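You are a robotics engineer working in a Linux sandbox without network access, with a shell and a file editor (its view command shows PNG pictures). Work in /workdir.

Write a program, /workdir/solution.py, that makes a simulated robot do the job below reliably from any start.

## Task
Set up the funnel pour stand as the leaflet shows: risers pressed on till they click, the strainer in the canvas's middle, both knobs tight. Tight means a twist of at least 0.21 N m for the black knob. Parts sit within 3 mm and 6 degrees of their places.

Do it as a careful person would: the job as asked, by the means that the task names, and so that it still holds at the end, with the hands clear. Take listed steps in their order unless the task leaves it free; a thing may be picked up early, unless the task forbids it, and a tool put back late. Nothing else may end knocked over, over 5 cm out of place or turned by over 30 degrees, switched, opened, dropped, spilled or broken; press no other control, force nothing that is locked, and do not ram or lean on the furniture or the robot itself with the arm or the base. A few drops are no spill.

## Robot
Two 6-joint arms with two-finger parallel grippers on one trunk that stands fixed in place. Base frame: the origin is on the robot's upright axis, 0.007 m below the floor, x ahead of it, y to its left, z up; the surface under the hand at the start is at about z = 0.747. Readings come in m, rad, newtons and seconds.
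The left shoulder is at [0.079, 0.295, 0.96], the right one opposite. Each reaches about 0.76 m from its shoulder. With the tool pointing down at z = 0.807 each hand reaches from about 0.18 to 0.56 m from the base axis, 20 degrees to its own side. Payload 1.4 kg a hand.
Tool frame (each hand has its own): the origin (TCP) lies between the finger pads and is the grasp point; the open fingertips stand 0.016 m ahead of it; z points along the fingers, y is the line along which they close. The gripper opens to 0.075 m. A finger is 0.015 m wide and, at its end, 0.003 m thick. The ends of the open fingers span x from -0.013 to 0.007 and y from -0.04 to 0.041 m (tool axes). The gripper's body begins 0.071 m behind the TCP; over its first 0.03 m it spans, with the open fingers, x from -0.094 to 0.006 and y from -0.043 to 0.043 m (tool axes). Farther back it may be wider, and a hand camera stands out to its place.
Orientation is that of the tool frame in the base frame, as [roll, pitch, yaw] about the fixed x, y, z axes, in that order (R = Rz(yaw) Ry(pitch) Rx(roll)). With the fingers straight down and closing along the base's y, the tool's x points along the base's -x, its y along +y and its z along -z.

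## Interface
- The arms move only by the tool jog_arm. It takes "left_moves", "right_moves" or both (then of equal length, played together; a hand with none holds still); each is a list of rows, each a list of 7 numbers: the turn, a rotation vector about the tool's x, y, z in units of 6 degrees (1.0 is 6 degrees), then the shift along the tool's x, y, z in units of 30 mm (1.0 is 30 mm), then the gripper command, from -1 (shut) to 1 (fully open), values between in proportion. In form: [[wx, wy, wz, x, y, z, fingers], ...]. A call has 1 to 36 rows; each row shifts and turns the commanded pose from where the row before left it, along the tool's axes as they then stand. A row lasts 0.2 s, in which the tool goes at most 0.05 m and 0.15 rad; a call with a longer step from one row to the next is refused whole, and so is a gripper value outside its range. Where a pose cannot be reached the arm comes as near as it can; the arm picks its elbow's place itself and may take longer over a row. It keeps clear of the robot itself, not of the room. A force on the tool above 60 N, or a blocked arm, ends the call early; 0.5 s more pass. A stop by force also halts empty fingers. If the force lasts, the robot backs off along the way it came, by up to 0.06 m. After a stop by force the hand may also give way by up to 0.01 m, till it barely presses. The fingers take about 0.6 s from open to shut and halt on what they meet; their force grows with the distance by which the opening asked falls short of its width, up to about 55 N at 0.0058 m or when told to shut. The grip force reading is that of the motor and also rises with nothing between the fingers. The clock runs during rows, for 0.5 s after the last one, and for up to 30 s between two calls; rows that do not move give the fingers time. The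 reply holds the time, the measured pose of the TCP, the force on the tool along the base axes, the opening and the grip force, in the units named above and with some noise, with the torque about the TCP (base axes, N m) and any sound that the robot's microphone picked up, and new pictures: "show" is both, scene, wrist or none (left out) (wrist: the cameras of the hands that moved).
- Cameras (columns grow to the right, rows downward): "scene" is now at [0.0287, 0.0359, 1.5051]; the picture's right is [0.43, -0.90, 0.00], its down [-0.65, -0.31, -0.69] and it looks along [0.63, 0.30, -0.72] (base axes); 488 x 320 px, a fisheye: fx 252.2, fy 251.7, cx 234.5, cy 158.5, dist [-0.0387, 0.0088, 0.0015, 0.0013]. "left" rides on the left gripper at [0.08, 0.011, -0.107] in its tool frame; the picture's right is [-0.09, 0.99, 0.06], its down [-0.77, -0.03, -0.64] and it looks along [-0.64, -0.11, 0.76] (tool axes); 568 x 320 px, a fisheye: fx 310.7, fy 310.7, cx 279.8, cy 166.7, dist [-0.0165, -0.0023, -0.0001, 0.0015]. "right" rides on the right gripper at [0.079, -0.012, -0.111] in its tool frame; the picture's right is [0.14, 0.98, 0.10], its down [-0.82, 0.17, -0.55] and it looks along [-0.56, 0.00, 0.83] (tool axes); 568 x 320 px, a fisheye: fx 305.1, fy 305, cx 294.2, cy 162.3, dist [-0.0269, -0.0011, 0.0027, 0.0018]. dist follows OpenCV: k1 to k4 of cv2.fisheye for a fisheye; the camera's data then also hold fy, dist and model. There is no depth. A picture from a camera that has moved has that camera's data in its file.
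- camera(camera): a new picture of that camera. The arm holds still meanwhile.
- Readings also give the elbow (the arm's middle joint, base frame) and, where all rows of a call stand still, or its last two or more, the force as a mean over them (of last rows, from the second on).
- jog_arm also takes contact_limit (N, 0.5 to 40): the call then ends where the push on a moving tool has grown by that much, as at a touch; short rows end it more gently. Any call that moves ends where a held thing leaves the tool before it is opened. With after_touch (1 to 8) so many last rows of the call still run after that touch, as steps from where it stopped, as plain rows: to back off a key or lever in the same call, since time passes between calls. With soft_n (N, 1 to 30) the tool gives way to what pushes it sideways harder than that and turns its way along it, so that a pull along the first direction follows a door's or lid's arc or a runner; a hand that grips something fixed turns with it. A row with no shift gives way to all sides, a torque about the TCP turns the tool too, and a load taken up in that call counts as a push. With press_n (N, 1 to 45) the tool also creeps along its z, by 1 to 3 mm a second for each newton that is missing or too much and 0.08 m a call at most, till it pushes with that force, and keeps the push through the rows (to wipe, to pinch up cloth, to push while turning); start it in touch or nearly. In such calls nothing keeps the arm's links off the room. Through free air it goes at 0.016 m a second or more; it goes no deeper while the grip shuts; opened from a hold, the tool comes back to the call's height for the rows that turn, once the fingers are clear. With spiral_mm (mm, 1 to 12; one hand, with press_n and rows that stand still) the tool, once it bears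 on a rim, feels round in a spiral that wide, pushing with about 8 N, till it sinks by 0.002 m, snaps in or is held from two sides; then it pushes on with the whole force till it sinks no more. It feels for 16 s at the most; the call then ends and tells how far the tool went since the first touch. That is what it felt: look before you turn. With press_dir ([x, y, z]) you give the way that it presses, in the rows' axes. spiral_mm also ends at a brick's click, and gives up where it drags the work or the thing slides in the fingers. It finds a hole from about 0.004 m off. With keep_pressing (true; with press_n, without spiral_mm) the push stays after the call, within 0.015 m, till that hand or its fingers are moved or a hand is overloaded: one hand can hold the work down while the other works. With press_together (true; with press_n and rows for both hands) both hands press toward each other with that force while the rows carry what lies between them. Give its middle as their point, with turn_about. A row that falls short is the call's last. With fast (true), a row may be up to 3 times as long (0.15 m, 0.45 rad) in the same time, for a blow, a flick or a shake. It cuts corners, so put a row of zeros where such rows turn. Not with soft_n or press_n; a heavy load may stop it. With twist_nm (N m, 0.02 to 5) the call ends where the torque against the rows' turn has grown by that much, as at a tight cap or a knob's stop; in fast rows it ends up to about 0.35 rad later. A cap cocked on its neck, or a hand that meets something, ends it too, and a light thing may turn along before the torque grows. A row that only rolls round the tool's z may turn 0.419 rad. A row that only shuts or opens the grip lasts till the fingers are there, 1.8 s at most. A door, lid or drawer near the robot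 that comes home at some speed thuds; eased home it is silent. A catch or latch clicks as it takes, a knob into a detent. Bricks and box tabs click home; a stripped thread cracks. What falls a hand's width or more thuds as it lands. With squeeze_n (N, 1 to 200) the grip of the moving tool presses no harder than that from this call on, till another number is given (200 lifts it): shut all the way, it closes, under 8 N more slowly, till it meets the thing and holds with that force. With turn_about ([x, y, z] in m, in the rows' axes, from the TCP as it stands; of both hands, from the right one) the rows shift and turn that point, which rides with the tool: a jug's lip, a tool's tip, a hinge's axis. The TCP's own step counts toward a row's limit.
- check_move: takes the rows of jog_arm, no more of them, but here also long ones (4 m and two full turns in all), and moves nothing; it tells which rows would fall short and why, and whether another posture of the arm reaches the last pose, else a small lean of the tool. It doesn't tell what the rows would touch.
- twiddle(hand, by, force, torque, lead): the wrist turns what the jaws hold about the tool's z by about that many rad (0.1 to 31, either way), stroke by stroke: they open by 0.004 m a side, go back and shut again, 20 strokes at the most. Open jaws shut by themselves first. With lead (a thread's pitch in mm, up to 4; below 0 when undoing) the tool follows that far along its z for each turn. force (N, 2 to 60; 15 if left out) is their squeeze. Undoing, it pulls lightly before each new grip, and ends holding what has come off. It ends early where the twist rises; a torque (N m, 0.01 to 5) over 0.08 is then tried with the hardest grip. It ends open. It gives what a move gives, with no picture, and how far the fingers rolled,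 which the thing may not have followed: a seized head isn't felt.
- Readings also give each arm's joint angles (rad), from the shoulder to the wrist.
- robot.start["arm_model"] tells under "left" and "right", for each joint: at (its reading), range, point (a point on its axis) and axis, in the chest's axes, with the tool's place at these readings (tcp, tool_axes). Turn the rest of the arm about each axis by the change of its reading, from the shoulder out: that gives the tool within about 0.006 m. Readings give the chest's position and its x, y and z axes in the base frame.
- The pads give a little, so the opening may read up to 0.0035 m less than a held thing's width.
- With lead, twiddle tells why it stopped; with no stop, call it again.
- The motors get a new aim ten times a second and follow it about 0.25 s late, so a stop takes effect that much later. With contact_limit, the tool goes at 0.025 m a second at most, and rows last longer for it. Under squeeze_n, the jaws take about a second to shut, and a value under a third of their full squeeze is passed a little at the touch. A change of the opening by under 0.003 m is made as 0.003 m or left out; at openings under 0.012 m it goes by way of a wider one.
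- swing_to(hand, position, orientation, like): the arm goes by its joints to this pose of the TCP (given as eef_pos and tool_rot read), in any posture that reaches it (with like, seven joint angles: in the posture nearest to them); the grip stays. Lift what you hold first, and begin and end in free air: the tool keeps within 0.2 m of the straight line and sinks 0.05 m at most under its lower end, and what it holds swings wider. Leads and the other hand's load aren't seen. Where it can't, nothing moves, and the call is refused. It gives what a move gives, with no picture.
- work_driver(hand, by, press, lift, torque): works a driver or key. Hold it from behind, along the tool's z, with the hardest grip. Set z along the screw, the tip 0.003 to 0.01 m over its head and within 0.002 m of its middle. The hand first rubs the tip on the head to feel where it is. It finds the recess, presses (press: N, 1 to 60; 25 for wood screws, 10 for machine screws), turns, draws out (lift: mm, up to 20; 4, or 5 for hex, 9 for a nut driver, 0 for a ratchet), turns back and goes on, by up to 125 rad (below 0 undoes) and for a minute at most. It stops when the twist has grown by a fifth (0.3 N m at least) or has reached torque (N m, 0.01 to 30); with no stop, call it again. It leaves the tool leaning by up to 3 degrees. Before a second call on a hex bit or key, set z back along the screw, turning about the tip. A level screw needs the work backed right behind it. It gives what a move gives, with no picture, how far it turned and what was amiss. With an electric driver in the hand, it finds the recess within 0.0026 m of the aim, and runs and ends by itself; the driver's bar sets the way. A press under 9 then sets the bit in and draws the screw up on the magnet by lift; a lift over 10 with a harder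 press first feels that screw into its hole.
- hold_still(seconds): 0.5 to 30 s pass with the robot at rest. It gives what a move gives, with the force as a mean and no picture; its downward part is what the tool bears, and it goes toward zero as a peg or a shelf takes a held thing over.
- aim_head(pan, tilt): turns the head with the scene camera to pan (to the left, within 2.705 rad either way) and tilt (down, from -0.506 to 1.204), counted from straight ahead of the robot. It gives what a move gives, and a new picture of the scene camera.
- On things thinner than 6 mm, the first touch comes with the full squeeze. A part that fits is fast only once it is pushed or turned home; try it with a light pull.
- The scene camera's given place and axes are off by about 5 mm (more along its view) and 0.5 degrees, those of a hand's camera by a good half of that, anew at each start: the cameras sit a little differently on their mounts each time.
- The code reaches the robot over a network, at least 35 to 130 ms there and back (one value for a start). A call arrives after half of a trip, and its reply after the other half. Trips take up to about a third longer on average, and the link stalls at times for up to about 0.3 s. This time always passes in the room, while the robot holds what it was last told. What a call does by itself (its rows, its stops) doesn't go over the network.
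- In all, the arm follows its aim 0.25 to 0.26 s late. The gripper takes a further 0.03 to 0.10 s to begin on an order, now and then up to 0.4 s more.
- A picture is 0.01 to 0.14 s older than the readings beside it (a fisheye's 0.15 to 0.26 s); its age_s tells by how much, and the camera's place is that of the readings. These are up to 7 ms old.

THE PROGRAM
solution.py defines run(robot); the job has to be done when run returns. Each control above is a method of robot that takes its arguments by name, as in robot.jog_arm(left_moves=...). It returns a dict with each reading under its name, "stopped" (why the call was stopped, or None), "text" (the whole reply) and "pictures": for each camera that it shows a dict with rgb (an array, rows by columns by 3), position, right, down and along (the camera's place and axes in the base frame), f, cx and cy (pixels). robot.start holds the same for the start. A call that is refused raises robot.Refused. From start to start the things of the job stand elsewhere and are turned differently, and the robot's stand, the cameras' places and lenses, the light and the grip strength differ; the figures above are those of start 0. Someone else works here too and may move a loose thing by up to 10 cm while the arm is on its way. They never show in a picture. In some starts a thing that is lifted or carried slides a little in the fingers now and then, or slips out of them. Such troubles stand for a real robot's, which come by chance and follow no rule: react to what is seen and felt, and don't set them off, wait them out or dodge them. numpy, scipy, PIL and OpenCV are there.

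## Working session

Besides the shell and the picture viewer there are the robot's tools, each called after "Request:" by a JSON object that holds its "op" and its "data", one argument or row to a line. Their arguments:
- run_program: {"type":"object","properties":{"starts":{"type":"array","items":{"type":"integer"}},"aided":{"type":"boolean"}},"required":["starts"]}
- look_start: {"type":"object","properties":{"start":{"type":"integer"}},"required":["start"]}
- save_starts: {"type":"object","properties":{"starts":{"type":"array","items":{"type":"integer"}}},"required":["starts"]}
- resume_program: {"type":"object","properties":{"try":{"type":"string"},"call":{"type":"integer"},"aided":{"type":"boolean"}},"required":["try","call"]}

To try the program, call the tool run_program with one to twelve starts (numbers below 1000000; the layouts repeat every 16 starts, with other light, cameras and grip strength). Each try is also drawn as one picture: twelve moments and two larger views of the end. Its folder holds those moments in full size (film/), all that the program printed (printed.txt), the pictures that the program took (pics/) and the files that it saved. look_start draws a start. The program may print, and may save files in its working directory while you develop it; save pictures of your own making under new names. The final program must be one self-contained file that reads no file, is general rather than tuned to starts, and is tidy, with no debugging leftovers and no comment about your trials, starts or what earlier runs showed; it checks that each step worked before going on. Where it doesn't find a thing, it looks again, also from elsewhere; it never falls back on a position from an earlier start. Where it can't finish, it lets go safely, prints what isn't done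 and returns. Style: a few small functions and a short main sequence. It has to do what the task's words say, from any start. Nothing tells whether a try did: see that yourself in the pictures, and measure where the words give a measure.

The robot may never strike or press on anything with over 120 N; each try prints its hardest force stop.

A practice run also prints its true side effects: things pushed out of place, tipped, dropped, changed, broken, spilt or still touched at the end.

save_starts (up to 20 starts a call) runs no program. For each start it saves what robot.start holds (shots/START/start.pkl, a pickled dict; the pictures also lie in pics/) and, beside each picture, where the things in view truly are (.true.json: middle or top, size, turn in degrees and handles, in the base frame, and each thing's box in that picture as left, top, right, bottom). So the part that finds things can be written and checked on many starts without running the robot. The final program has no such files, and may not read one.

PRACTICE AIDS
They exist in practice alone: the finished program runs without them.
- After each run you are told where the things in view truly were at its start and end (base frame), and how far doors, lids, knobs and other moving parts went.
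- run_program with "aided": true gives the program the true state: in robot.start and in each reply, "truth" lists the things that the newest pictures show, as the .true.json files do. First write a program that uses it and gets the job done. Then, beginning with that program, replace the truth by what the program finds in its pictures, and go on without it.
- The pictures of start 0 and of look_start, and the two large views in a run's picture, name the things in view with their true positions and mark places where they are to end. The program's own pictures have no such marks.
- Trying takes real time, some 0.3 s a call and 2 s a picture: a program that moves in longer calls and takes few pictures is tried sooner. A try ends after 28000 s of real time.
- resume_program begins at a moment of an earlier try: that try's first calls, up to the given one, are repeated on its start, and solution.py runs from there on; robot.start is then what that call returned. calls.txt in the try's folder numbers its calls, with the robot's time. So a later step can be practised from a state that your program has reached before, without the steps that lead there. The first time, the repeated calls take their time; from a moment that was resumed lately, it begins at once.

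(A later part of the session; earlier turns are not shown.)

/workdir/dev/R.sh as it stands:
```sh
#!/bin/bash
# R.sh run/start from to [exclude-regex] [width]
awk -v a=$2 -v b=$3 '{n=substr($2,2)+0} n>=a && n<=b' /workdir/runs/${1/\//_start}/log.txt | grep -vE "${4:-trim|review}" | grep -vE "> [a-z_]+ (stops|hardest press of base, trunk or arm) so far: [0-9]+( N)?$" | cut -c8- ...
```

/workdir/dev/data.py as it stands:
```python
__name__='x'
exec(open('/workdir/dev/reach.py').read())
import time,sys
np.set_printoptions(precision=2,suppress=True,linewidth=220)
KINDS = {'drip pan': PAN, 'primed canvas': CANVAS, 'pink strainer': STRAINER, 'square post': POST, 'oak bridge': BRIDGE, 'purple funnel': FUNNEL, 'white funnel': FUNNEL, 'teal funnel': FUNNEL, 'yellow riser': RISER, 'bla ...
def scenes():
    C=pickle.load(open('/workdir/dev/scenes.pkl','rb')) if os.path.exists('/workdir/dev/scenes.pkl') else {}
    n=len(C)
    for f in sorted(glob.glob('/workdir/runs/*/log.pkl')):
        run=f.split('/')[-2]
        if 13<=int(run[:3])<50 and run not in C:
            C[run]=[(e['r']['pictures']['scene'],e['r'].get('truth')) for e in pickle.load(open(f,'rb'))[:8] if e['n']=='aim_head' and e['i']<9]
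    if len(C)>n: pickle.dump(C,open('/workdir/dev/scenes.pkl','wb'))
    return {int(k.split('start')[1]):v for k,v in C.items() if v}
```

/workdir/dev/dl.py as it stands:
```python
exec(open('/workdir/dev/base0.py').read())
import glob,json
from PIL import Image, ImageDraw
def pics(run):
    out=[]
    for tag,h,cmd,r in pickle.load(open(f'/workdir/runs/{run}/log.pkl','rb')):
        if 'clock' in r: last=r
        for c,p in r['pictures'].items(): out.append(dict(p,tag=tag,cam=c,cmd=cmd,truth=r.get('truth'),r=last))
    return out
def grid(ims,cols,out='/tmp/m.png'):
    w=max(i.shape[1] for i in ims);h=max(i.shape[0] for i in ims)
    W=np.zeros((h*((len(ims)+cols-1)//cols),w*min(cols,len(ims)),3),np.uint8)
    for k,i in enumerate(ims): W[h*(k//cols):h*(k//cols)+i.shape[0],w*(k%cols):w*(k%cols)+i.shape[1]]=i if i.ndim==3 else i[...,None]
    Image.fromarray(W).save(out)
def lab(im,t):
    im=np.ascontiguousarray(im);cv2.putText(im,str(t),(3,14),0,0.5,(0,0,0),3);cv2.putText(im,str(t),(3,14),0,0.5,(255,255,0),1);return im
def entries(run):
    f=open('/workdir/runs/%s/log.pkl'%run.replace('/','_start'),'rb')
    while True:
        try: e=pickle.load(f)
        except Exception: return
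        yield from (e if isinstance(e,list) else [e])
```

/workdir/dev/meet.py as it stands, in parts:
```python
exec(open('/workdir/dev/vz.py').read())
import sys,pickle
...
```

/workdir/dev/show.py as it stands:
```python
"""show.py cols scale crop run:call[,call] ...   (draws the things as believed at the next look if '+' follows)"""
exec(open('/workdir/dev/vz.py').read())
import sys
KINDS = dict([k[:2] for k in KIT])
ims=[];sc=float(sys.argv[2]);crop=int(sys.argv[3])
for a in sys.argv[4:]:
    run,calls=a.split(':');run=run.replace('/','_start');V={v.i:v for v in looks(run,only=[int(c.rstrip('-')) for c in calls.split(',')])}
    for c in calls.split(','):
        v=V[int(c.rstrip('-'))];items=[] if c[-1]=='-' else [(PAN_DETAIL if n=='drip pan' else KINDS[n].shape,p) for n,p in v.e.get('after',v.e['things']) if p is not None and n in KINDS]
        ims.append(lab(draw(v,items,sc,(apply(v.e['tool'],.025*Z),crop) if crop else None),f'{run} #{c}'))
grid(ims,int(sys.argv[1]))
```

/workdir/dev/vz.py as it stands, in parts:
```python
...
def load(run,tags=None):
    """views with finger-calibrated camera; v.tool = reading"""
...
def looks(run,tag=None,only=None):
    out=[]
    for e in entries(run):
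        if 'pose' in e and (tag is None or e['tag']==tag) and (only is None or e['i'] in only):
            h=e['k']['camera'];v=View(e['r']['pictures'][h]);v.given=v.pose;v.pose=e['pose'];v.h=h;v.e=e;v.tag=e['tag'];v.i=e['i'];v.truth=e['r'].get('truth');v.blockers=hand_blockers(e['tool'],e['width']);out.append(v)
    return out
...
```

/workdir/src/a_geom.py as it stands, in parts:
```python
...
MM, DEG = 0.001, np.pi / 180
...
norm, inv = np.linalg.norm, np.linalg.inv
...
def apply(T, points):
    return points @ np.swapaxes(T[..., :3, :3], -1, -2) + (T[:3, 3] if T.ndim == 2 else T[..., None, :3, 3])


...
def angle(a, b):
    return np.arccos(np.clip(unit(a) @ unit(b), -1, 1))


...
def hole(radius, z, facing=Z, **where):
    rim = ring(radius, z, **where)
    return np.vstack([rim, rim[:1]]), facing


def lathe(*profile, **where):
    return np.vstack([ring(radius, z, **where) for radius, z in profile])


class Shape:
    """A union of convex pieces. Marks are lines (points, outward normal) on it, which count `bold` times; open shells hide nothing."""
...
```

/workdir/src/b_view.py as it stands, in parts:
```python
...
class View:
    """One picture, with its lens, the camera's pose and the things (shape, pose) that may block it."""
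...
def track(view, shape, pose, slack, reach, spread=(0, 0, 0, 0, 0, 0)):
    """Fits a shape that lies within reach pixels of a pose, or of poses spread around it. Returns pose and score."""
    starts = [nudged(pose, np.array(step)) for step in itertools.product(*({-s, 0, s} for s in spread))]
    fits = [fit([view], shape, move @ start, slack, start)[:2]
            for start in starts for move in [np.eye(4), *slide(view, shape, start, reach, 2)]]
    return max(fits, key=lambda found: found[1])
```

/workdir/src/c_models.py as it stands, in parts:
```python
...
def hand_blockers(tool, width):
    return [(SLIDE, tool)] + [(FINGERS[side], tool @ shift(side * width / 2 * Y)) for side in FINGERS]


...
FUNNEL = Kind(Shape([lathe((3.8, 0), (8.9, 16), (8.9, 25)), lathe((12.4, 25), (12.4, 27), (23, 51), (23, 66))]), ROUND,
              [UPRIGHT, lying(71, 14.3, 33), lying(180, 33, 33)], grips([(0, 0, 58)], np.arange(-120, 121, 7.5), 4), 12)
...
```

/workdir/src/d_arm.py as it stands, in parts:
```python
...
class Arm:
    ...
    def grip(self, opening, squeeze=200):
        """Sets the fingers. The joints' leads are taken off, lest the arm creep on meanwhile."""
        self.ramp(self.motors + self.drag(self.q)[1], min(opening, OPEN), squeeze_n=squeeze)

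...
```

```bash
cd /workdir && grep -h "out of reach" runs/05[2-6]_start*/log.txt | sed -E 's/^.*> //; s/[0-9]+(\.[0-9]+)?/N/g; s/(left|right)/H/g; s/\| stops so far: N//' | cut -c1-260 | sort | uniq -c | sort -rn | head -12; grep -n "links(\|frames(\|LINKS" src/*.py dev/hook.py dev/simbase.py | cut -c1-170
```

```text
    125 jog_arm H hand out of reach, approached as far as the arm can: row N (row N: the arm would meet the other arm; short by N m and N rad)
     91 jog_arm H hand out of reach, approached as far as the arm can: row N (row N: the arm would meet the other arm; short by N m and N rad) 
     43 jog_arm H hand out of reach, approached as far as the arm can: row N (row N: the arm would meet the other arm; short by N m and N rad) | the H upper arm leant on something, up to N N 
      7 jog_arm H hand out of reach, approached as far as the arm can: row N (row N: the arm would meet the robot's body; short by N m and N rad) 
      3 jog_arm H hand out of reach, approached as far as the arm can: row N (row N: joint N at its end (N is at the shoulder); short by N m and N rad) 
      1 jog_arm H hand out of reach, approached as far as the arm can: row N (row N: the arm would meet the robot's body; short by N m and N rad) | hardest press of base, trunk or arm so far: N N
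      1 jog_arm H hand out of reach, approached as far as the arm can: row N (row N: the arm would meet the other arm; short by N m and N rad) | heard: snap
      1 jog_arm H hand out of reach, approached as far as the arm can: row N (row N: joint N at its end (N is at the shoulder); short by N m and N rad)
src/c_models.py:11:LINKS = [Shape([box((-100, -20), 40, (-30, 270))], step=1000), Shape([box((-80, 36), 38, (-36, 110))], step=1000),
src/c_models.py:40:def links(side, q):
src/d_arm.py:45:        self.motors = coarse + np.linalg.solve(slope @ slope.T + np.eye(6), slope @ (gap(links(self.side, coarse)[2], self.reading) * FINENESS))
src/d_arm.py:50:    def frames(self, q):
src/d_arm.py:51:        return [shift(self.error[6:]) @ link for link in links(self.side, q + self.error[:6])]
src/d_arm.py:58:        return self.frames(self.q)[2]
src/d_arm.py:62:        return hand_blockers(self.tool, self.width) + list(zip(LINKS, self.frames(self.q)))
src/d_arm.py:74:        *moved, still = links(self.side, q + 1e-5 * np.eye(7, 6))[2] @ shift(point)
src/d_arm.py:85:        forearm, wrist, tool = self.frames(q)
src/d_arm.py:106:        poses, openings = links(self.side, np.array([self.aim, *aims]))[2], openings or [self.opening] * len(aims)
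src/d_arm.py:147:        poses = links(self.side, aims)[2]
src/d_arm.py:218:            if norm(gap(self.reading, links(self.side, aim)[2])[:3]) < LONGEST_LEAD:
src/e_bench.py:201:        return np.concatenate([x] + [weight @ gap(arm.frames(q)[2] @ arm.mount @ seen, bench.pan.pose) for arm, q, seen, weight in sightings])
src/g_hands.py:124:    for i, tool in enumerate(helper.frames(q)[2]):
src/g_hands.py:127:    log("watch", len(q), cost.argmin(), cost.min(), cost[0], unit(foot - apply(helper.frames(q[cost.argmin()])[2], helper.mount[:3, 3])) @ arm.tool[:3,
```

```bash
cd /workdir && for s in 2 28; do n=$(grep -m1 "SNAP holding purple" runs/056_start$s/log.txt | sed -E 's/.*#([0-9]+).*/\1/'); dev/R.sh 056/$s $((n-45)) $((n+110)) "trim|review|cross|anchor" 150 | head -42; echo; done
```

```text
#1794 stroke 2 [0.17, 0.14, 0.34, 0.54] 0.029 TRUE [-124.1 0.7 143. ] tilt 0 yaw -100 ERR [-2.1 -0.4 3.4]
#1804 stroke 3 [0.31, 0.06, 0.31, 0.64] 0.029 TRUE [-124.1 0.7 143. ] tilt 0 yaw -108 ERR [-2.5 1.7 3. ]
#1811 stroke 0 [0.06, 0.31, 0.64, 0.53] 0.030 TRUE [-124.1 1.7 143. ] tilt 0 yaw -109 ERR [-1.1 -2.3 3.4]
#1811 tight 4.875 0.150 [0.54, 0.31, 0.06, 0.31, 0.64, 0.53] TRUE [-124.1 1.7 143. ] tilt 0 yaw -109 ERR [-1.1 -2.3 3.4]
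#1814 DONE knob TRUE [-124.1 0.7 143. ] tilt 0 yaw -109 ERR [-0.9 -0.7 1.5]
#1814 SNAP knob
#1817 locate purple funnel 0.526 (([1.3, 0.6, -0. ]), ([-0., 0., 1.]))
#1817 plan purple funnel take [0. 3.9] put [6.1 8.4] total 7.303 spot 0 arm 0 grip 24 1.208 [0.1 0.9 -0.5] [0.7 -0.5 -0.5] [0.6 -0. 0.9]
#1820 refit purple funnel 0.621 [1.8 4.7 -3.1 5.7 1.9 -2.4]
#1823 refit purple funnel 0.592 [-0.4 0.7 -1.5 3.5 -0.5 36.1]
#1833 at grasp [0.9 0.4 -1.5 -8.7 23.2 -0.8]
#1834 gripped 0.046 0.045
#1836 hold 0.645 [-1.6 0.3 -0.1 2.8 5.1 6.8]
#1836 plan purple funnel take [0. inf] put [6.1 8.4] total 7.435 spot 0 arm 0 grip 33 0.000 [0.3 0.8 -0.5] [0.7 -0.5 -0.5] [0.6 -0. 0.9]
#1836 SNAP holding purple funnel
#1839 watch 2 0 10.441 10.441 0.738
#1842 side 0.449 [-1.2 0.1 -0.1 -0.1 -7.1 -0.2]
#1843 hold 0.583 [0.8 0.1 2.1 4.8 24.8 4.7]
#1843 line [6.7 0.2 49.9 -11.2 5.8 9.8]
#1852 side 0.331 [-1.4 -1.5 2.3 -0.2 -1.1 -0.3]
#1853 hold 0.466 [-1.9 0.2 0.6 1. -63.8 1.6]
#1853 line [-2.8 -2.8 27.8 66.9 -39. -3.7]
#1857 side 0.322 [1.5 2.5 -2.3 0.6 1.6 1. ]
#1858 hold 0.490 [-0.6 0.1 0.1 -0.4 -8.9 -1.6]
#1858 line [1.2 4.5 42.9 13.2 10.3 -11.3]
#1861 side 0.354 [1.8 2.3 -2.5 0.4 3.4 0.7]
#1862 hold 0.481 [-0.2 0.1 0.1 0.3 -3.4 -0.4]
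#1862 line [-0.2 -1.3 37.1 -11.6 -1.7 6.2]
#1873 felt [0. 0. 0.] [-0.8 -1.8 20.1 -3.1 -10.8 -4.1] TRUE [-53.2 5.1 143. ] tilt 13 yaw 164 ERR [-3.9 -6.9 -3.9]
#1874 side 0.351 [2.3 2.1 -2.1 0.2 3.4 0.3]
#1875 hold 0.423 [-1.9 -0. 0.1 1.3 -43.3 -0.3]
#1875 tapped [0. 0. 0.] [-1.9 -3.6 19.8 30.2 -30.6 -3.5] TRUE [-53.2 5.1 143. ] tilt 13 yaw 164 ERR [-5.7 -9.7 -4.3]
#1877 side 0.328 [2.2 2.9 -3. 0.6 6.3 1.2]
#1878 hold 0.439 [-0. 0. -1.6 1. -12.1 -1.1]
#1892 felt [0. 0. 0.] [0.6 -1.4 20.1 10.4 7.1 -11.1] TRUE [-47.3 8.4 143. ] tilt 13 yaw 164 ERR [-7.9 -10.1 -3.9]
#1893 side 0.337 [1.1 2.9 -2.4 0.3 2.3 0.7]
#1894 hold 0.423 [-2. 0.1 -1.1 0.2 -55.3 -0.6]
#1894 tapped [0. 0. 0.] [2.5 0.1 20. 55. -18.7 -11.9] TRUE [-47.3 8.4 143. ] tilt 13 yaw 164 ERR [-6.8 -10.1 -4.1]
#1896 side 0.288 [1.9 2.7 -2.1 0.6 6.5 1.3]
#1897 hold 0.432 [0.1 -0.1 -0.7 -0.2 -5.3 -1. ]
#1926 felt [1.5 0.8 0. ] [1.6 -3. 4.6 10.5 -27.3 0.4] TRUE [-46.4 9.4 142. ] tilt 24 yaw 163 ERR [-8.9 -12.8 -18.5]
#1926 tapped [1.5 0.8 0. ] [1.6 -3. 4.6 10.5 -27.3 0.4] TRUE [-46.4 9.4 142. ] tilt 24 yaw 163 ERR [-8.9 -12.8 -18.5]

#1659 at grasp [-0.5 -0.1 1.6 1.2 -5.5 -1.3]
#1660 gripped 0.046 0.044
#1662 hold 0.457 [-1.7 0. -2.1 -3.1 -8.7 3. ]
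#1662 plan purple funnel take [0. inf] put [1.9 3.6] total 8.083 spot 16 arm 0 grip 33 0.000 [-0. 0. -1.] [0. -0.1 -1. ] [0.4 -0.3 0.8]
#1665 hold 0.473 [-0.1 -0.2 0.2 1.3 -1.7 -6.1]
#1680 locate purple funnel 0.433 (([15.2, -8.8, 11.2]), ([0.3, 0.9, 0.3]))
#1680 plan purple funnel take [0. inf] put [1.9 3.6] total 2.839 spot 0 arm 0 grip 23 0.722 [-0.3 -0.2 -0.9] [0.7 -0.4 -0.6] [0.6 -0. 0.9]
#1683 refit purple funnel 0.564 [-1.7 -6.6 -3.2 -0.8 -0.1 65.2]
#1686 refit purple funnel 0.562 [0.1 0.4 -0.4 0.2 0.6 3.4]
#1693 table 2.907 -0.707
#1700 at grasp [0.6 0.6 -0.6 -3.3 -4.8 -0.1]
#1701 gripped 0.046 0.046
#1703 hold 0.573 [1.6 -0.2 1.3 4.9 26.1 6.7]
#1703 plan purple funnel take [0. inf] put [1.9 3.6] total 2.072 spot 0 arm 0 grip 33 0.000 [-0.1 -0.3 -0.9] [0.7 -0.4 -0.6] [0.6 -0. 0.9]
#1703 SNAP holding purple funnel
#1706 watch 4 0 9.850 9.850 0.768
#1709 side 0.421 [-4.2 -3.3 6.2 1.3 11.6 1.4]
#1710 hold 0.614 [-1.5 0. 2.8 -3.1 -7.4 -3.8]
#1710 line [1.6 2.8 47.4 -10.9 -4.6 4.8]
#1716 side 0.390 [-4.4 -1.9 3.5 0.3 5.5 0.4]
#1717 hold 0.610 [0.5 -0. 2. -0.9 25.3 -1.8]
#1717 line [-2.8 -0.3 31.8 14.2 -33. -5.6]
#1729 tapped [0. 0. 0.] [-0.1 0.9 23.9 -13.8 -28.8 -14.5] TRUE [-60. 2. 143.] tilt 5 yaw 114 ERR [2.9 -0.6 -0.1]
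#1731 side 0.325 [-3.9 -0.7 2. 1.1 12.4 1.3]
#1732 hold 0.654 [-0.7 0.6 4.6 8.5 31.1 10.1]
#1743 tapped [0. 0. 0.] [0.4 0.8 24. -3.9 -42. -11.7] TRUE [-62. -0. 143.] tilt 6 yaw 114 ERR [5. 0.9 -0.1]
#1745 side 0.369 [-3.1 0.9 -0.6 0.5 6.1 0.6]
#1746 hold 0.681 [1.4 0. 1.1 -1.2 27.6 -0.9]
#1759 tapped [1.5 0.8 0. ] [-3.4 3.9 24.1 -18.1 -16.6 -9.3] TRUE [-65. 3. 143.] tilt 8 yaw 114 ERR [5. 1.5 0.1]
#1761 side 0.347 [-6.8 3.1 -2.9 0.3 5.9 0.4]
#1762 hold 0.682 [0.4 0. 0.8 -0.5 12.9 0. ]
#1784 felt [-1.5 -0.8 0. ] [0.9 0.4 20.7 -13.2 -35.2 -10.4] TRUE [-60. 1. 143.] tilt 11 yaw 111 ERR [3.7 -0.1 -3.3]
#1785 side 0.235 [-0.2 0.5 0.1 0.4 3.2 0.5]
#1786 hold 0.616 [0.4 -0.1 0.6 -3.1 7.2 -3.3]
#1786 tapped [-1.5 -0.8 0. ] [4. 7.5 13.5 -9.2 -42.7 -12.6] TRUE [-60. 1. 143.] tilt 11 yaw 111 ERR [6.6 6.8 -10.6]
#1794 check purple funnel 0.070 0.167 15.972 [-7. 13.3 -0.4 0.7 -5.4 -34.1] TRUE [47. 134. -18.] tilt 71 yaw 111 ERR [-102.9 -132.1 135.5]
#1797 check purple funnel 0.103 0.161 20.544 [-19.5 -1.3 -0.3 11.7 -8.2 -16. ] TRUE [47. 134. -18.] tilt 71 yaw 111 ERR [-106.9 -134.9 135.6]
#1800 check purple funnel 0.076 0.198 12.721 [-12. 2.2 -0.1 -2.1 -2.7 13.2] TRUE [47. 134. -18.] tilt 71 yaw 111 ERR [-104.9 -134.1 135.3]
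#1805 stand 0.516 0.512 [-4.8 7.7 6.5 -4.4 -4.4 14.1] False
#1808 locate purple funnel 0.324 (([102.2, -98.3, -80.1]), ([-0.5, -0.8, 0.3]))
#1811 locate purple funnel 0.484 (([35.6, -12.3, -55.4]), ([-0.5, -0.8, 0.3]))
#1811 TIGHT 3.975 (7, 2, np.float64(0.005563853423084553), np.int64(60), 63)
```

```bash
cd /workdir && python3 dev/show.py 3 2.6 110 056/2:1843-,1853-,1853 056/28:1710-,1746-,1746 && cp /tmp/m.png /tmp/m1.png && python3 dev/show.py 2 1.5 0 056/2:1842,1852 056/28:1709,1745
```

```text
(no output)
```

View /tmp/m1.png

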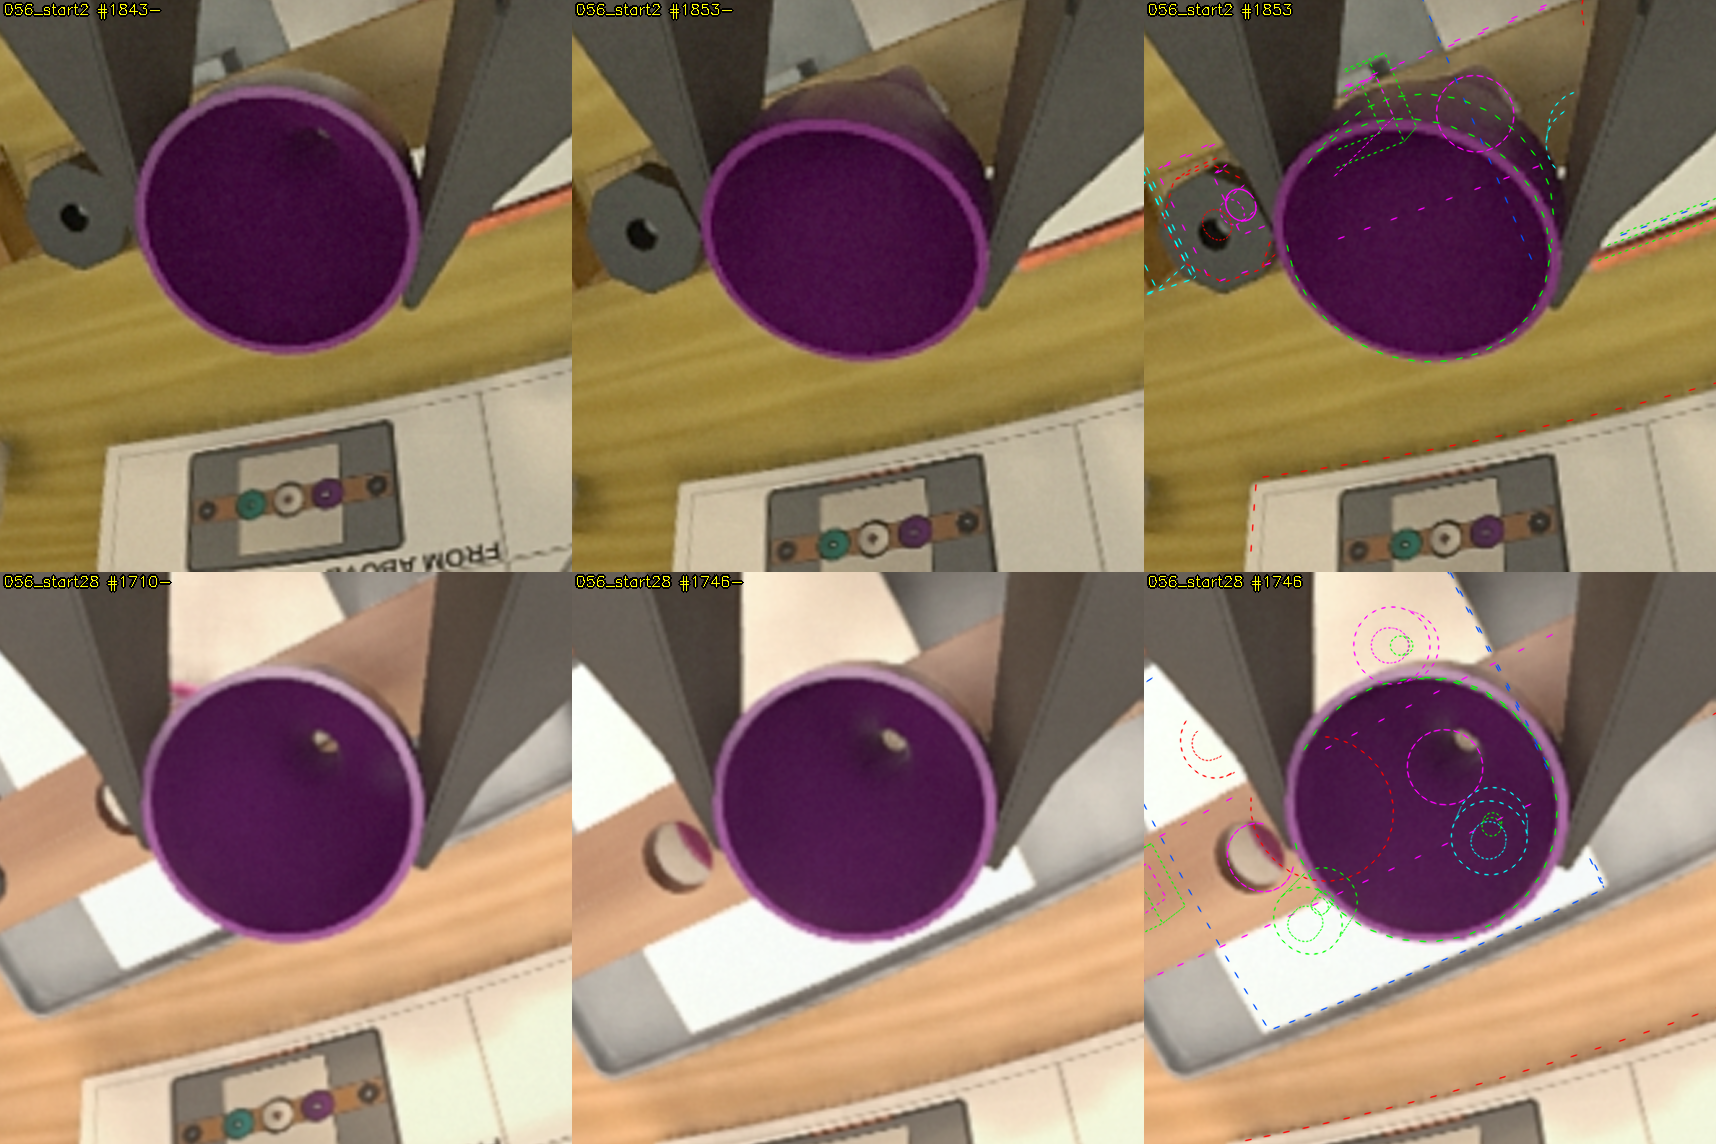

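View /tmp/m.png

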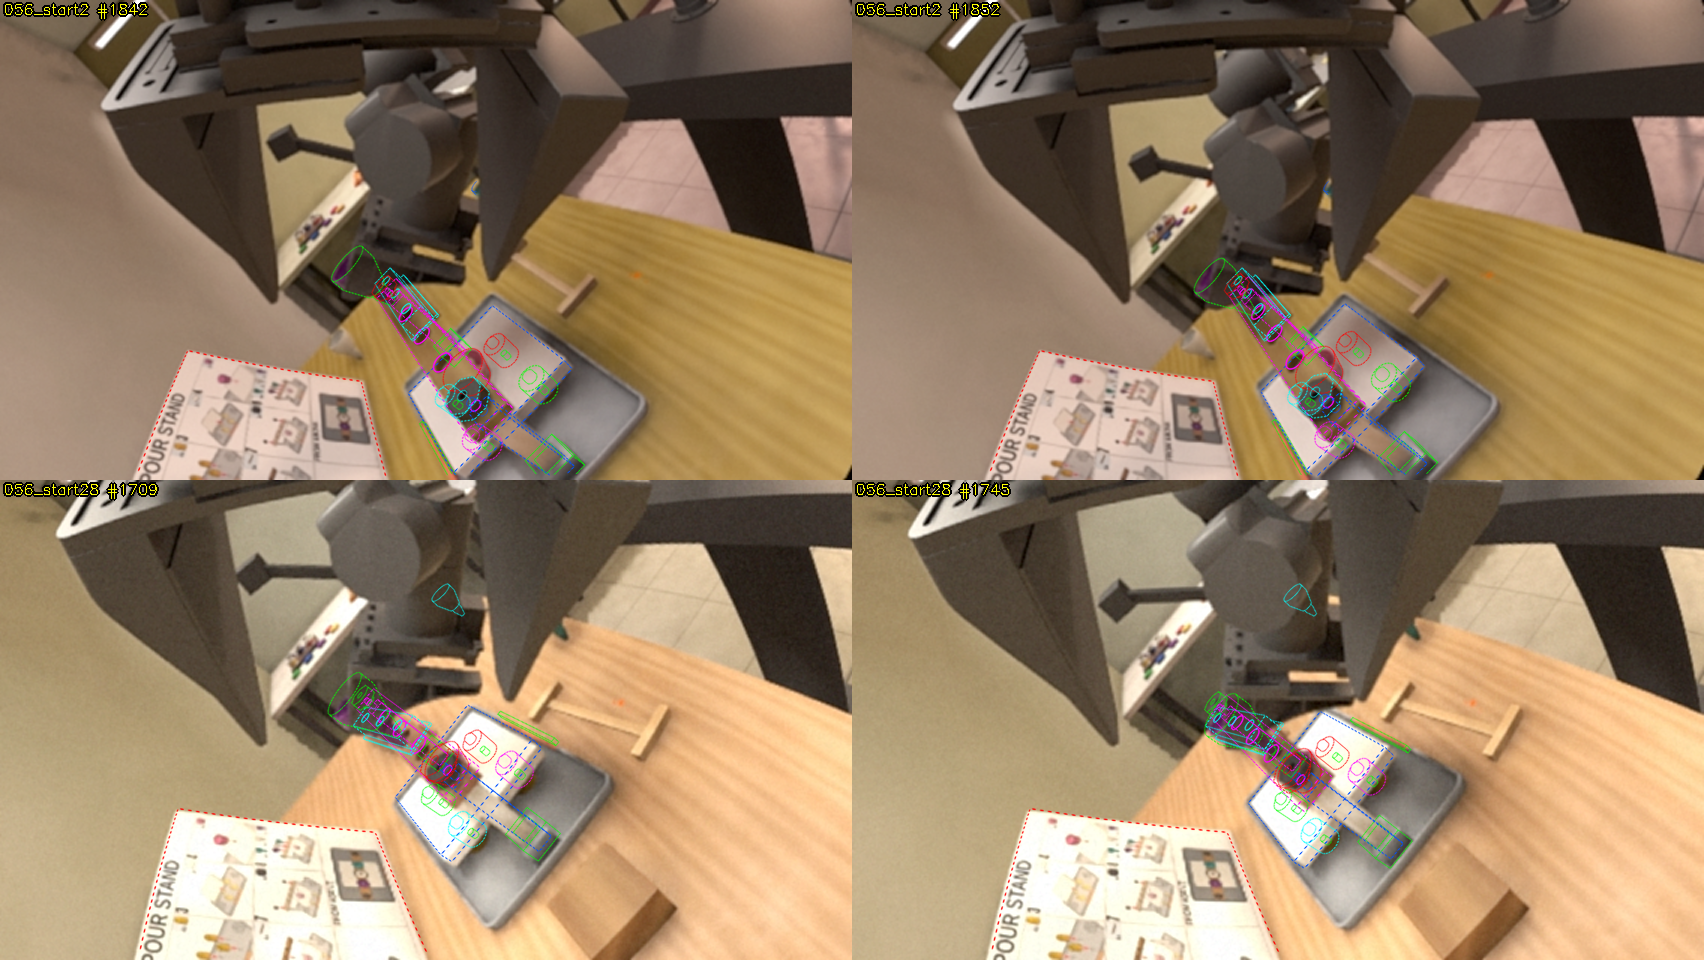

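```bash
cd /workdir && cp -r src /tmp/src_bak6 && grep -n "def looks" -A16 dev/vz.py && cat > dev/fh.py <<'E'
exec(open('/workdir/dev/vz.py').read())
import sys,pickle
out=[]
for run in sys.argv[1:]:
    run=run.replace('/','_start');seq=None
    for e in entries(run):
        if e.get('held') and 'funnel' in e['held']:
            if seq is None: seq=[];out.append(seq)
            t=[t for t in e['r'].get('truth',[]) if t['name']==e['held']]
            seq.append(dict(run=run,i=e['i'],pic=e['r']['pictures'][e['k']['camera']],mount=e['mount'],width=e['width'],hold=e['hold'],tool=e['tool'],t=t[0] if t else None,name=e['held']))
        elif e['n']=='jog_arm' and 'squeeze_n' in e['k']: seq=None
pickle.dump(out,open('/tmp/fh.pkl','wb'))
print(len(out),sum(map(len,out)))
E
python3 dev/fh.py 056/1 056/2 056/7 056/11 056/13 056/14 056/16 056/22 056/28 056/31 $(ls -d runs/055_start* | sed 's/runs\///; s/_start/\//')
```

```text
62:def looks(run,tag=None,only=None):
63-    out=[]
64-    for e in entries(run):
65-        if 'pose' in e and (tag is None or e['tag']==tag) and (only is None or e['i'] in only):
66-            h=e['k']['camera'];v=View(e['r']['pictures'][h]);v.given=v.pose;v.pose=e['pose'];v.h=h;v.e=e;v.tag=e['tag'];v.i=e['i'];v.truth=e['r'].get('truth');v.blockers=hand_blockers(e['tool'],e['width']);out.append(v)
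67-    return out
68-def true_pose(t, kind):
69-    return shift(t['centre']) @ spin(Z, (t['yaw'] + (180 if kind is POST else 0)) * DEG) @ spin(Y, t['tilt'] * DEG) @ shift(-kind.shape.centre[2] * Z)
56 180
```

```bash
cd /workdir && cat > /tmp/f2.py <<'E'
exec(open('/workdir/dev/vz.py').read())
import pickle
from multiprocessing import Pool
D=pickle.load(open('/tmp/fh.pkl','rb'))
P=FUNNEL.shape.pieces
def model(r,top=66,R=23,inner=None):
    return Shape([P[0],lathe((12.4, 25), (12.4, 27), (R, 51), (R, top))],[hole(r,top)] if r else [])
V={'old':(model(0),FUNNEL.play)}
for r in (21,21.5,22): V['r%s'%r]=(model(r),FUNNEL.play)
V['r21.5 loose']=(model(21.5),FUNNEL.play*[1,1.5,1,3,1.5,3])
V['r21.5 looser']=(model(21.5),FUNNEL.play*[1,2,1,6,2,6])
def job(k):
    S,play=V[k];rows=[]
    for seq in D:
        hold=seq[0]['hold']
        for e in seq:
            v=View(e['pic']);v.pose,v.blockers=e['mount'],hand_blockers(np.eye(4),e['width'])
            h,score=track(v,S,hold,play,20)
            if score<.5:
                s,o=track(v,S,hold,play,20,(0,0,.007,0,2.5*play[4],0))
                if o>score+.1: h,score=s,o
            hold=h
            if e['t']: rows.append((e['run'],e['i'],score,angle((e['tool']@hold)[:3,2],Z)/DEG,e['t']['tilt'],angle(apply(inv(hold),e['mount'][:3,3])-.06*Z,Z)/DEG))
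    return rows
with Pool(6) as p: R=dict(zip(V,p.map(job,V)))
for k,rows in R.items():
    a=np.array([r[2:] for r in rows]);e=abs(a[:,1]-a[:,2]);end=a[:,3]<35
    print(k,'score %.3f'%a[:,0].mean(),'err end-on %.1f (%d) other %.1f'%(e[end].mean(),end.sum(),e[~end].mean()),'worst',np.sort(e)[-6:].round())
for j,r in enumerate(R['old']):
    if r[0] in('056_start2','056_start28'): print(r[0],r[1],'view %.0f true %.0f'%(r[5],r[4]),' '.join('%.2f|%4.1f'%(R[k][j][2],R[k][j][3]) for k in V))
E
python3 /tmp/f2.py; nproc
```

```text
old score 0.596 err end-on 2.5 (123) other 1.2 worst [10. 10. 24. 24. 25. 25.]
r21 score 0.572 err end-on 2.0 (119) other 1.2 worst [ 5.  9. 24. 24. 25. 25.]
r21.5 score 0.585 err end-on 1.8 (119) other 0.8 worst [ 5.  7. 24. 24. 25. 25.]
r22 score 0.531 err end-on 2.0 (119) other 0.9 worst [ 6.  7. 25. 25. 25. 25.]
r21.5 loose score 0.587 err end-on 1.9 (119) other 0.7 worst [ 7.  8. 24. 24. 25. 26.]
r21.5 looser score 0.587 err end-on 1.8 (119) other 0.8 worst [ 7.  7. 23. 24. 24. 25.]
056_start2 1836 view 24 true 1 0.64| 1.8 0.70| 2.3 0.72| 1.6 0.60| 0.9 0.72| 1.6 0.71| 1.6
056_start2 1843 view 23 true 0 0.58| 0.8 0.66| 0.9 0.69| 0.4 0.53| 1.7 0.69| 0.3 0.69| 0.3
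056_start2 1853 view 27 true 14 0.47| 4.5 0.47| 4.6 0.50| 6.6 0.53| 8.4 0.51| 6.7 0.50| 7.3
056_start2 1858 view 28 true 9 0.49| 1.1 0.53| 5.7 0.59| 7.2 0.54| 6.0 0.60| 7.4 0.60| 7.5
056_start2 1862 view 27 true 9 0.49| 0.4 0.55| 6.6 0.62| 7.6 0.55| 5.9 0.63| 7.7 0.61| 7.6
056_start2 1875 view 30 true 13 0.42| 3.2 0.53|10.6 0.59|11.8 0.54| 9.9 0.59|11.8 0.59|11.7
056_start2 1878 view 30 true 13 0.44| 4.2 0.54|11.8 0.60|12.4 0.58|12.4 0.59|12.4 0.59|12.4
056_start2 1894 view 33 true 13 0.44| 4.1 0.55|11.3 0.61|12.1 0.56|11.1 0.61|12.2 0.61|12.1
056_start2 1897 view 34 true 14 0.43| 6.3 0.55|14.1 0.60|14.4 0.59|14.6 0.60|14.4 0.60|14.4
056_start28 1662 view 105 true 69 0.46|69.6 0.46|69.6 0.46|69.6 0.46|69.6 0.46|69.6 0.46|69.5
056_start28 1665 view 104 true 70 0.47|70.5 0.47|70.5 0.47|70.5 0.47|70.5 0.47|70.4 0.47|70.3
056_start28 1703 view 15 true 71 0.59|69.6 0.56|69.4 0.58|69.7 0.55|68.5 0.59|70.0 0.61|70.1
056_start28 1710 view 16 true 6 0.61| 0.2 0.58| 0.7 0.60| 1.6 0.57| 0.9 0.62| 2.0 0.63| 3.1
056_start28 1717 view 14 true 5 0.62| 2.0 0.60| 1.2 0.62| 1.5 0.57| 2.4 0.64| 1.9 0.65| 3.3
056_start28 1732 view 13 true 4 0.64| 2.4 0.58| 2.1 0.60| 2.3 0.56| 2.6 0.63| 2.3 0.63| 3.0
056_start28 1746 view 11 true 5 0.68| 3.1 0.57| 3.6 0.60| 4.1 0.56| 3.2 0.62| 4.1 0.62| 4.2
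056_start28 1762 view 10 true 9 0.68| 3.0 0.57| 6.8 0.61| 7.5 0.54| 4.7 0.62| 7.4 0.62| 7.4
056_start28 1786 view 10 true 11 0.62| 2.2 0.55| 6.9 0.58| 9.1 0.51| 4.4 0.57| 8.4 0.58| 8.5
056_start28 1992 view 89 true 71 0.20|66.2 0.20|66.2 0.20|66.2 0.20|66.2 0.44|69.4 0.44|70.0
056_start28 1996 view 88 true 71 0.25|68.6 0.37|68.0 0.40|68.0 0.40|68.0 0.44|71.3 0.45|72.3
056_start28 2022 view 17 true 71 0.65|71.4 0.57|71.2 0.59|71.6 0.56|70.5 0.60|71.6 0.61|71.5
056_start28 2029 view 19 true 5 0.58| 2.9 0.63| 1.2 0.65| 1.5 0.55| 1.0 0.66| 2.8 0.67| 3.6
056_start28 2039 view 20 true 49 0.57|52.4 0.49|48.2 0.52|48.8 0.50|49.0 0.53|48.9 0.54|48.9
056_start28 2045 view 19 true 5 0.56| 0.5 0.63| 3.1 0.64| 2.6 0.55| 2.4 0.65| 4.1 0.66| 4.7
056_start28 2055 view 17 true 70 0.63|70.5 0.56|69.5 0.58|70.2 0.51|69.7 0.58|69.9 0.57|69.9
056_start28 2085 view 16 true 70 0.64|70.1 0.55|69.9 0.58|70.3 0.54|70.7 0.57|70.3 0.58|70.3
056_start28 2092 view 17 true 2 0.59| 1.0 0.61| 0.8 0.64| 1.3 0.54| 2.3 0.65| 1.4 0.65| 1.4
056_start28 2102 view 16 true 50 0.61|48.3 0.49|48.4 0.51|48.6 0.48|50.1 0.51|48.5 0.52|48.7
056_start28 2108 view 16 true 3 0.59| 1.9 0.61| 1.7 0.63| 2.4 0.54| 2.0 0.64| 2.5 0.64| 2.6
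056_start28 2118 view 17 true 71 0.66|71.1 0.57|70.8 0.59|71.3 0.53|70.7 0.60|71.3 0.58|71.3
056_start28 2151 view 10 true 71 0.67|70.8 0.52|70.9 0.58|70.9 0.51|71.1 0.58|70.8 0.58|70.8
056_start28 2157 view 10 true 4 0.64| 0.5 0.68| 0.5 0.69| 0.8 0.57| 1.7 0.69| 0.8 0.69| 0.9
056_start28 2168 view 10 true 25 0.43| 1.1 0.34| 0.9 0.38| 0.8 0.41| 0.2 0.38| 1.0 0.38| 0.5
056_start28 2178 view 11 true 68 0.42|43.1 0.36|42.8 0.36|43.4 0.38|42.8 0.37|43.4 0.36|43.5
056_start28 2184 view 11 true 26 0.45| 1.1 0.36| 0.9 0.36| 0.8 0.40| 0.6 0.35| 0.4 0.38| 1.7
056_start28 2194 view 11 true 95 0.40|70.9 0.34|70.7 0.35|71.0 0.37|70.5 0.35|71.0 0.36|72.3
2
```

```bash
cd /workdir && for s in 1 2 4 7 11 13 14 16 22 26 28 31; do echo "== $s"; grep -E " hooked |check canvas" runs/056_start$s/log.txt | cut -c8- | tr -s ' ' | sed -E 's/\[ /[/g; s/ERR \[[^]]*\]//; s/hooked TRUE//' | cut -c1-110 | tail -n +3 | head -14; done
```

```text
== 1
#526  [0.2 2. 49.5] tilt 10 yaw 1  0.023 [-6.4 -1.6 -9.9] [0. 0.]
#528  [7.3 -6.8 42.5] tilt 6 yaw 9  0.000 [3.2 5.2 4.3] [0. 0.]
#536 check canvas 0.182 0.441 22.776 [-4.3 -7.1 1. 53.3 6.1 125.1] TRUE [7.3 -6.8 42.5] tilt 6 yaw 9 
#563  [-0.5 14.1 61.5] tilt 28 yaw 1  0.017 [-7.7 1.3 -10. ] [0. 0.]
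#564  [-1.5 5.2 55.5] tilt 18 yaw -1  0.020 [-2.2 -0.8 -7. ] [0. 0.]
#565  [-1.9 1.2 48.5] tilt 9 yaw -1  0.022 [-4.4 0.3 -5.2] [0. 0.]
#567  [-1. 0.1 38.5] tilt 0 yaw 0  0.000 [-1.3 1.3 1.8] [0. 0.]
#575 check canvas 0.583 0.619 2.506 [-0.5 1.4 -0.8 11.4 6.7 -6.6] TRUE [-1. 0.1 38.5] tilt 0 yaw 0 
== 2
#664  [0.1 -4. 55.5] tilt 17 yaw -0  0.019 [-10.9 3.7 -21.1] [0. 0.]
#666  [1. 0. 38.5] tilt 0 yaw -0  0.000 [3.8 -2.3 7.5] [-1. 0.]
#674 check canvas 0.653 0.685 2.250 [-0.5 0.4 -1.6 -0.9 5.5 2.5] TRUE [1. 0. 38.5] tilt 0 yaw -0 
== 4
#560  [-0.7 -2.1 53.5] tilt 15 yaw 89  0.019 [-10.4 2.3 -18.1] [0. 0.]
#561  [-1.9 9.9 58.5] tilt 11 yaw 81  0.019 [-5.3 -0.5 -19. ] [-25. 2.]
#562  [-12.7 7.9 58.5] tilt 11 yaw 79  0.019 [-6.8 7.1 -18.3] [-25. 2.]
#570 check canvas 0.104 0.193 22.671 [3.3 22. 0.3 -3.7 3. 4.4] TRUE [-23.9 32. 39.5] tilt 13 yaw 78 
#573 check canvas 0.070 0.223 22.343 [-4.9 20.8 1.2 0.3 9.2 9.9] TRUE [-23.9 32. 39.5] tilt 13 yaw 78 
#576 check canvas 0.065 0.246 27.337 [-9. -15. 0.2 -1.6 14. -96.7] TRUE [-23.9 32. 39.5] tilt 13 yaw 78 
== 7
#534  [-2.8 1.6 44.5] tilt 6 yaw 178  0.024 [-2.7 -2.5 -1.9] [0. 0.]
#536  [-1. 0.2 38.5] tilt 0 yaw 180  0.000 [4.6 4.6 1.2] [0. 0.]
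#544 check canvas 0.619 0.672 2.981 [0.4 0.8 -1.9 6.1 -4.8 9.7] TRUE [-1. 0.2 38.5] tilt 0 yaw 180 
== 11
#639  [1.1 0.9 38.5] tilt 0 yaw 0  0.000 [-8.3 -9.2 1.9] [1. -1.]
#647 check canvas 0.608 0.675 3.814 [1.9 -1.3 -2. 8.3 -5.2 0.3] TRUE [1.1 0.9 38.5] tilt 0 yaw 0 
== 13
#527  [-2. -1. 46.5] tilt 8 yaw 1  0.023 [-4.9 0.8 -4.1] [0. 0.]
#529  [-0. 1. 37.5] tilt 0 yaw 0  0.000 [-2.6 1.1 3.4] [0. 0.]
#537 check canvas 0.639 0.710 3.937 [1.2 -0. -2.3 -7.5 7. -7.4] TRUE [-0. 1. 37.5] tilt 0 yaw 0 
== 14
#617  [-1. -0.2 44.5] tilt 7 yaw -90  0.020 [0.4 -1.1 -1. ] [0. 0.]
#619  [-1. -0.2 37.5] tilt 0 yaw -90  0.000 [-7.3 -1.5 -3.1] [0. 0.]
#627 check canvas 0.506 0.665 5.264 [0.8 0.7 -4. 11.1 3.9 -3. ] TRUE [-1. -0.2 37.5] tilt 0 yaw -90 
== 16
#592  [0.1 3. 41.5] tilt 4 yaw 180  0.001 [2.2 -2. -2.6] [0. 0.]
#600 check canvas 0.628 0.690 3.601 [0.5 -0.7 -2.3 -4.1 -11.3 -0.6] TRUE [0. 0. 37.5] tilt 0 yaw 180 
== 22
#598  [1.2 0.7 38.5] tilt 0 yaw 180  0.001 [-0.7 -7.6 1.8] [0. 0.]
#606 check canvas 0.639 0.682 2.452 [1.2 -0.8 -1.6 -0.7 -3.4 0.3] TRUE [1.2 0.7 38.5] tilt 0 yaw 180 
== 26
#539  [2.6 2.5 51.5] tilt 13 yaw -179  0.019 [-6.5 -2.7 -12.5] [0. 0.]
#541  [-1. 0.2 38.5] tilt 0 yaw -180  0.000 [5.9 -0. 5.6] [-9. -3.]
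#549 check canvas 0.665 0.694 2.048 [-0.4 0.7 -1.2 -6.7 -0.5 -4.4] TRUE [-1. 0.2 38.5] tilt 0 yaw -180 
== 28
#557  [-0. 1. 49.5] tilt 10 yaw 180  0.021 [-4.5 3.5 -7.8] [0. 0.]
#559  [-1. 0. 38.5] tilt 0 yaw 180  0.000 [-3.4 0.7 1.4] [-1. 0.]
#567 check canvas 0.514 0.579 3.631 [-1.1 1.9 -1.9 7. -11.4 7. ] TRUE [-1. 0. 38.5] tilt 0 yaw 180 
== 31
#562  [1.9 1.2 45.5] tilt 6 yaw -89  0.022 [-4. 1.8 -0.4] [0. 0.]
#564  [1.1 -0.9 38.5] tilt 0 yaw -90  0.000 [1.9 1.1 4.4] [0. 0.]
#572 check canvas 0.539 0.591 3.381 [-1.4 -1.6 -1.6 -3.7 -9.7 -0. ] TRUE [1.1 -0.9 38.5] tilt 0 yaw -90 
```

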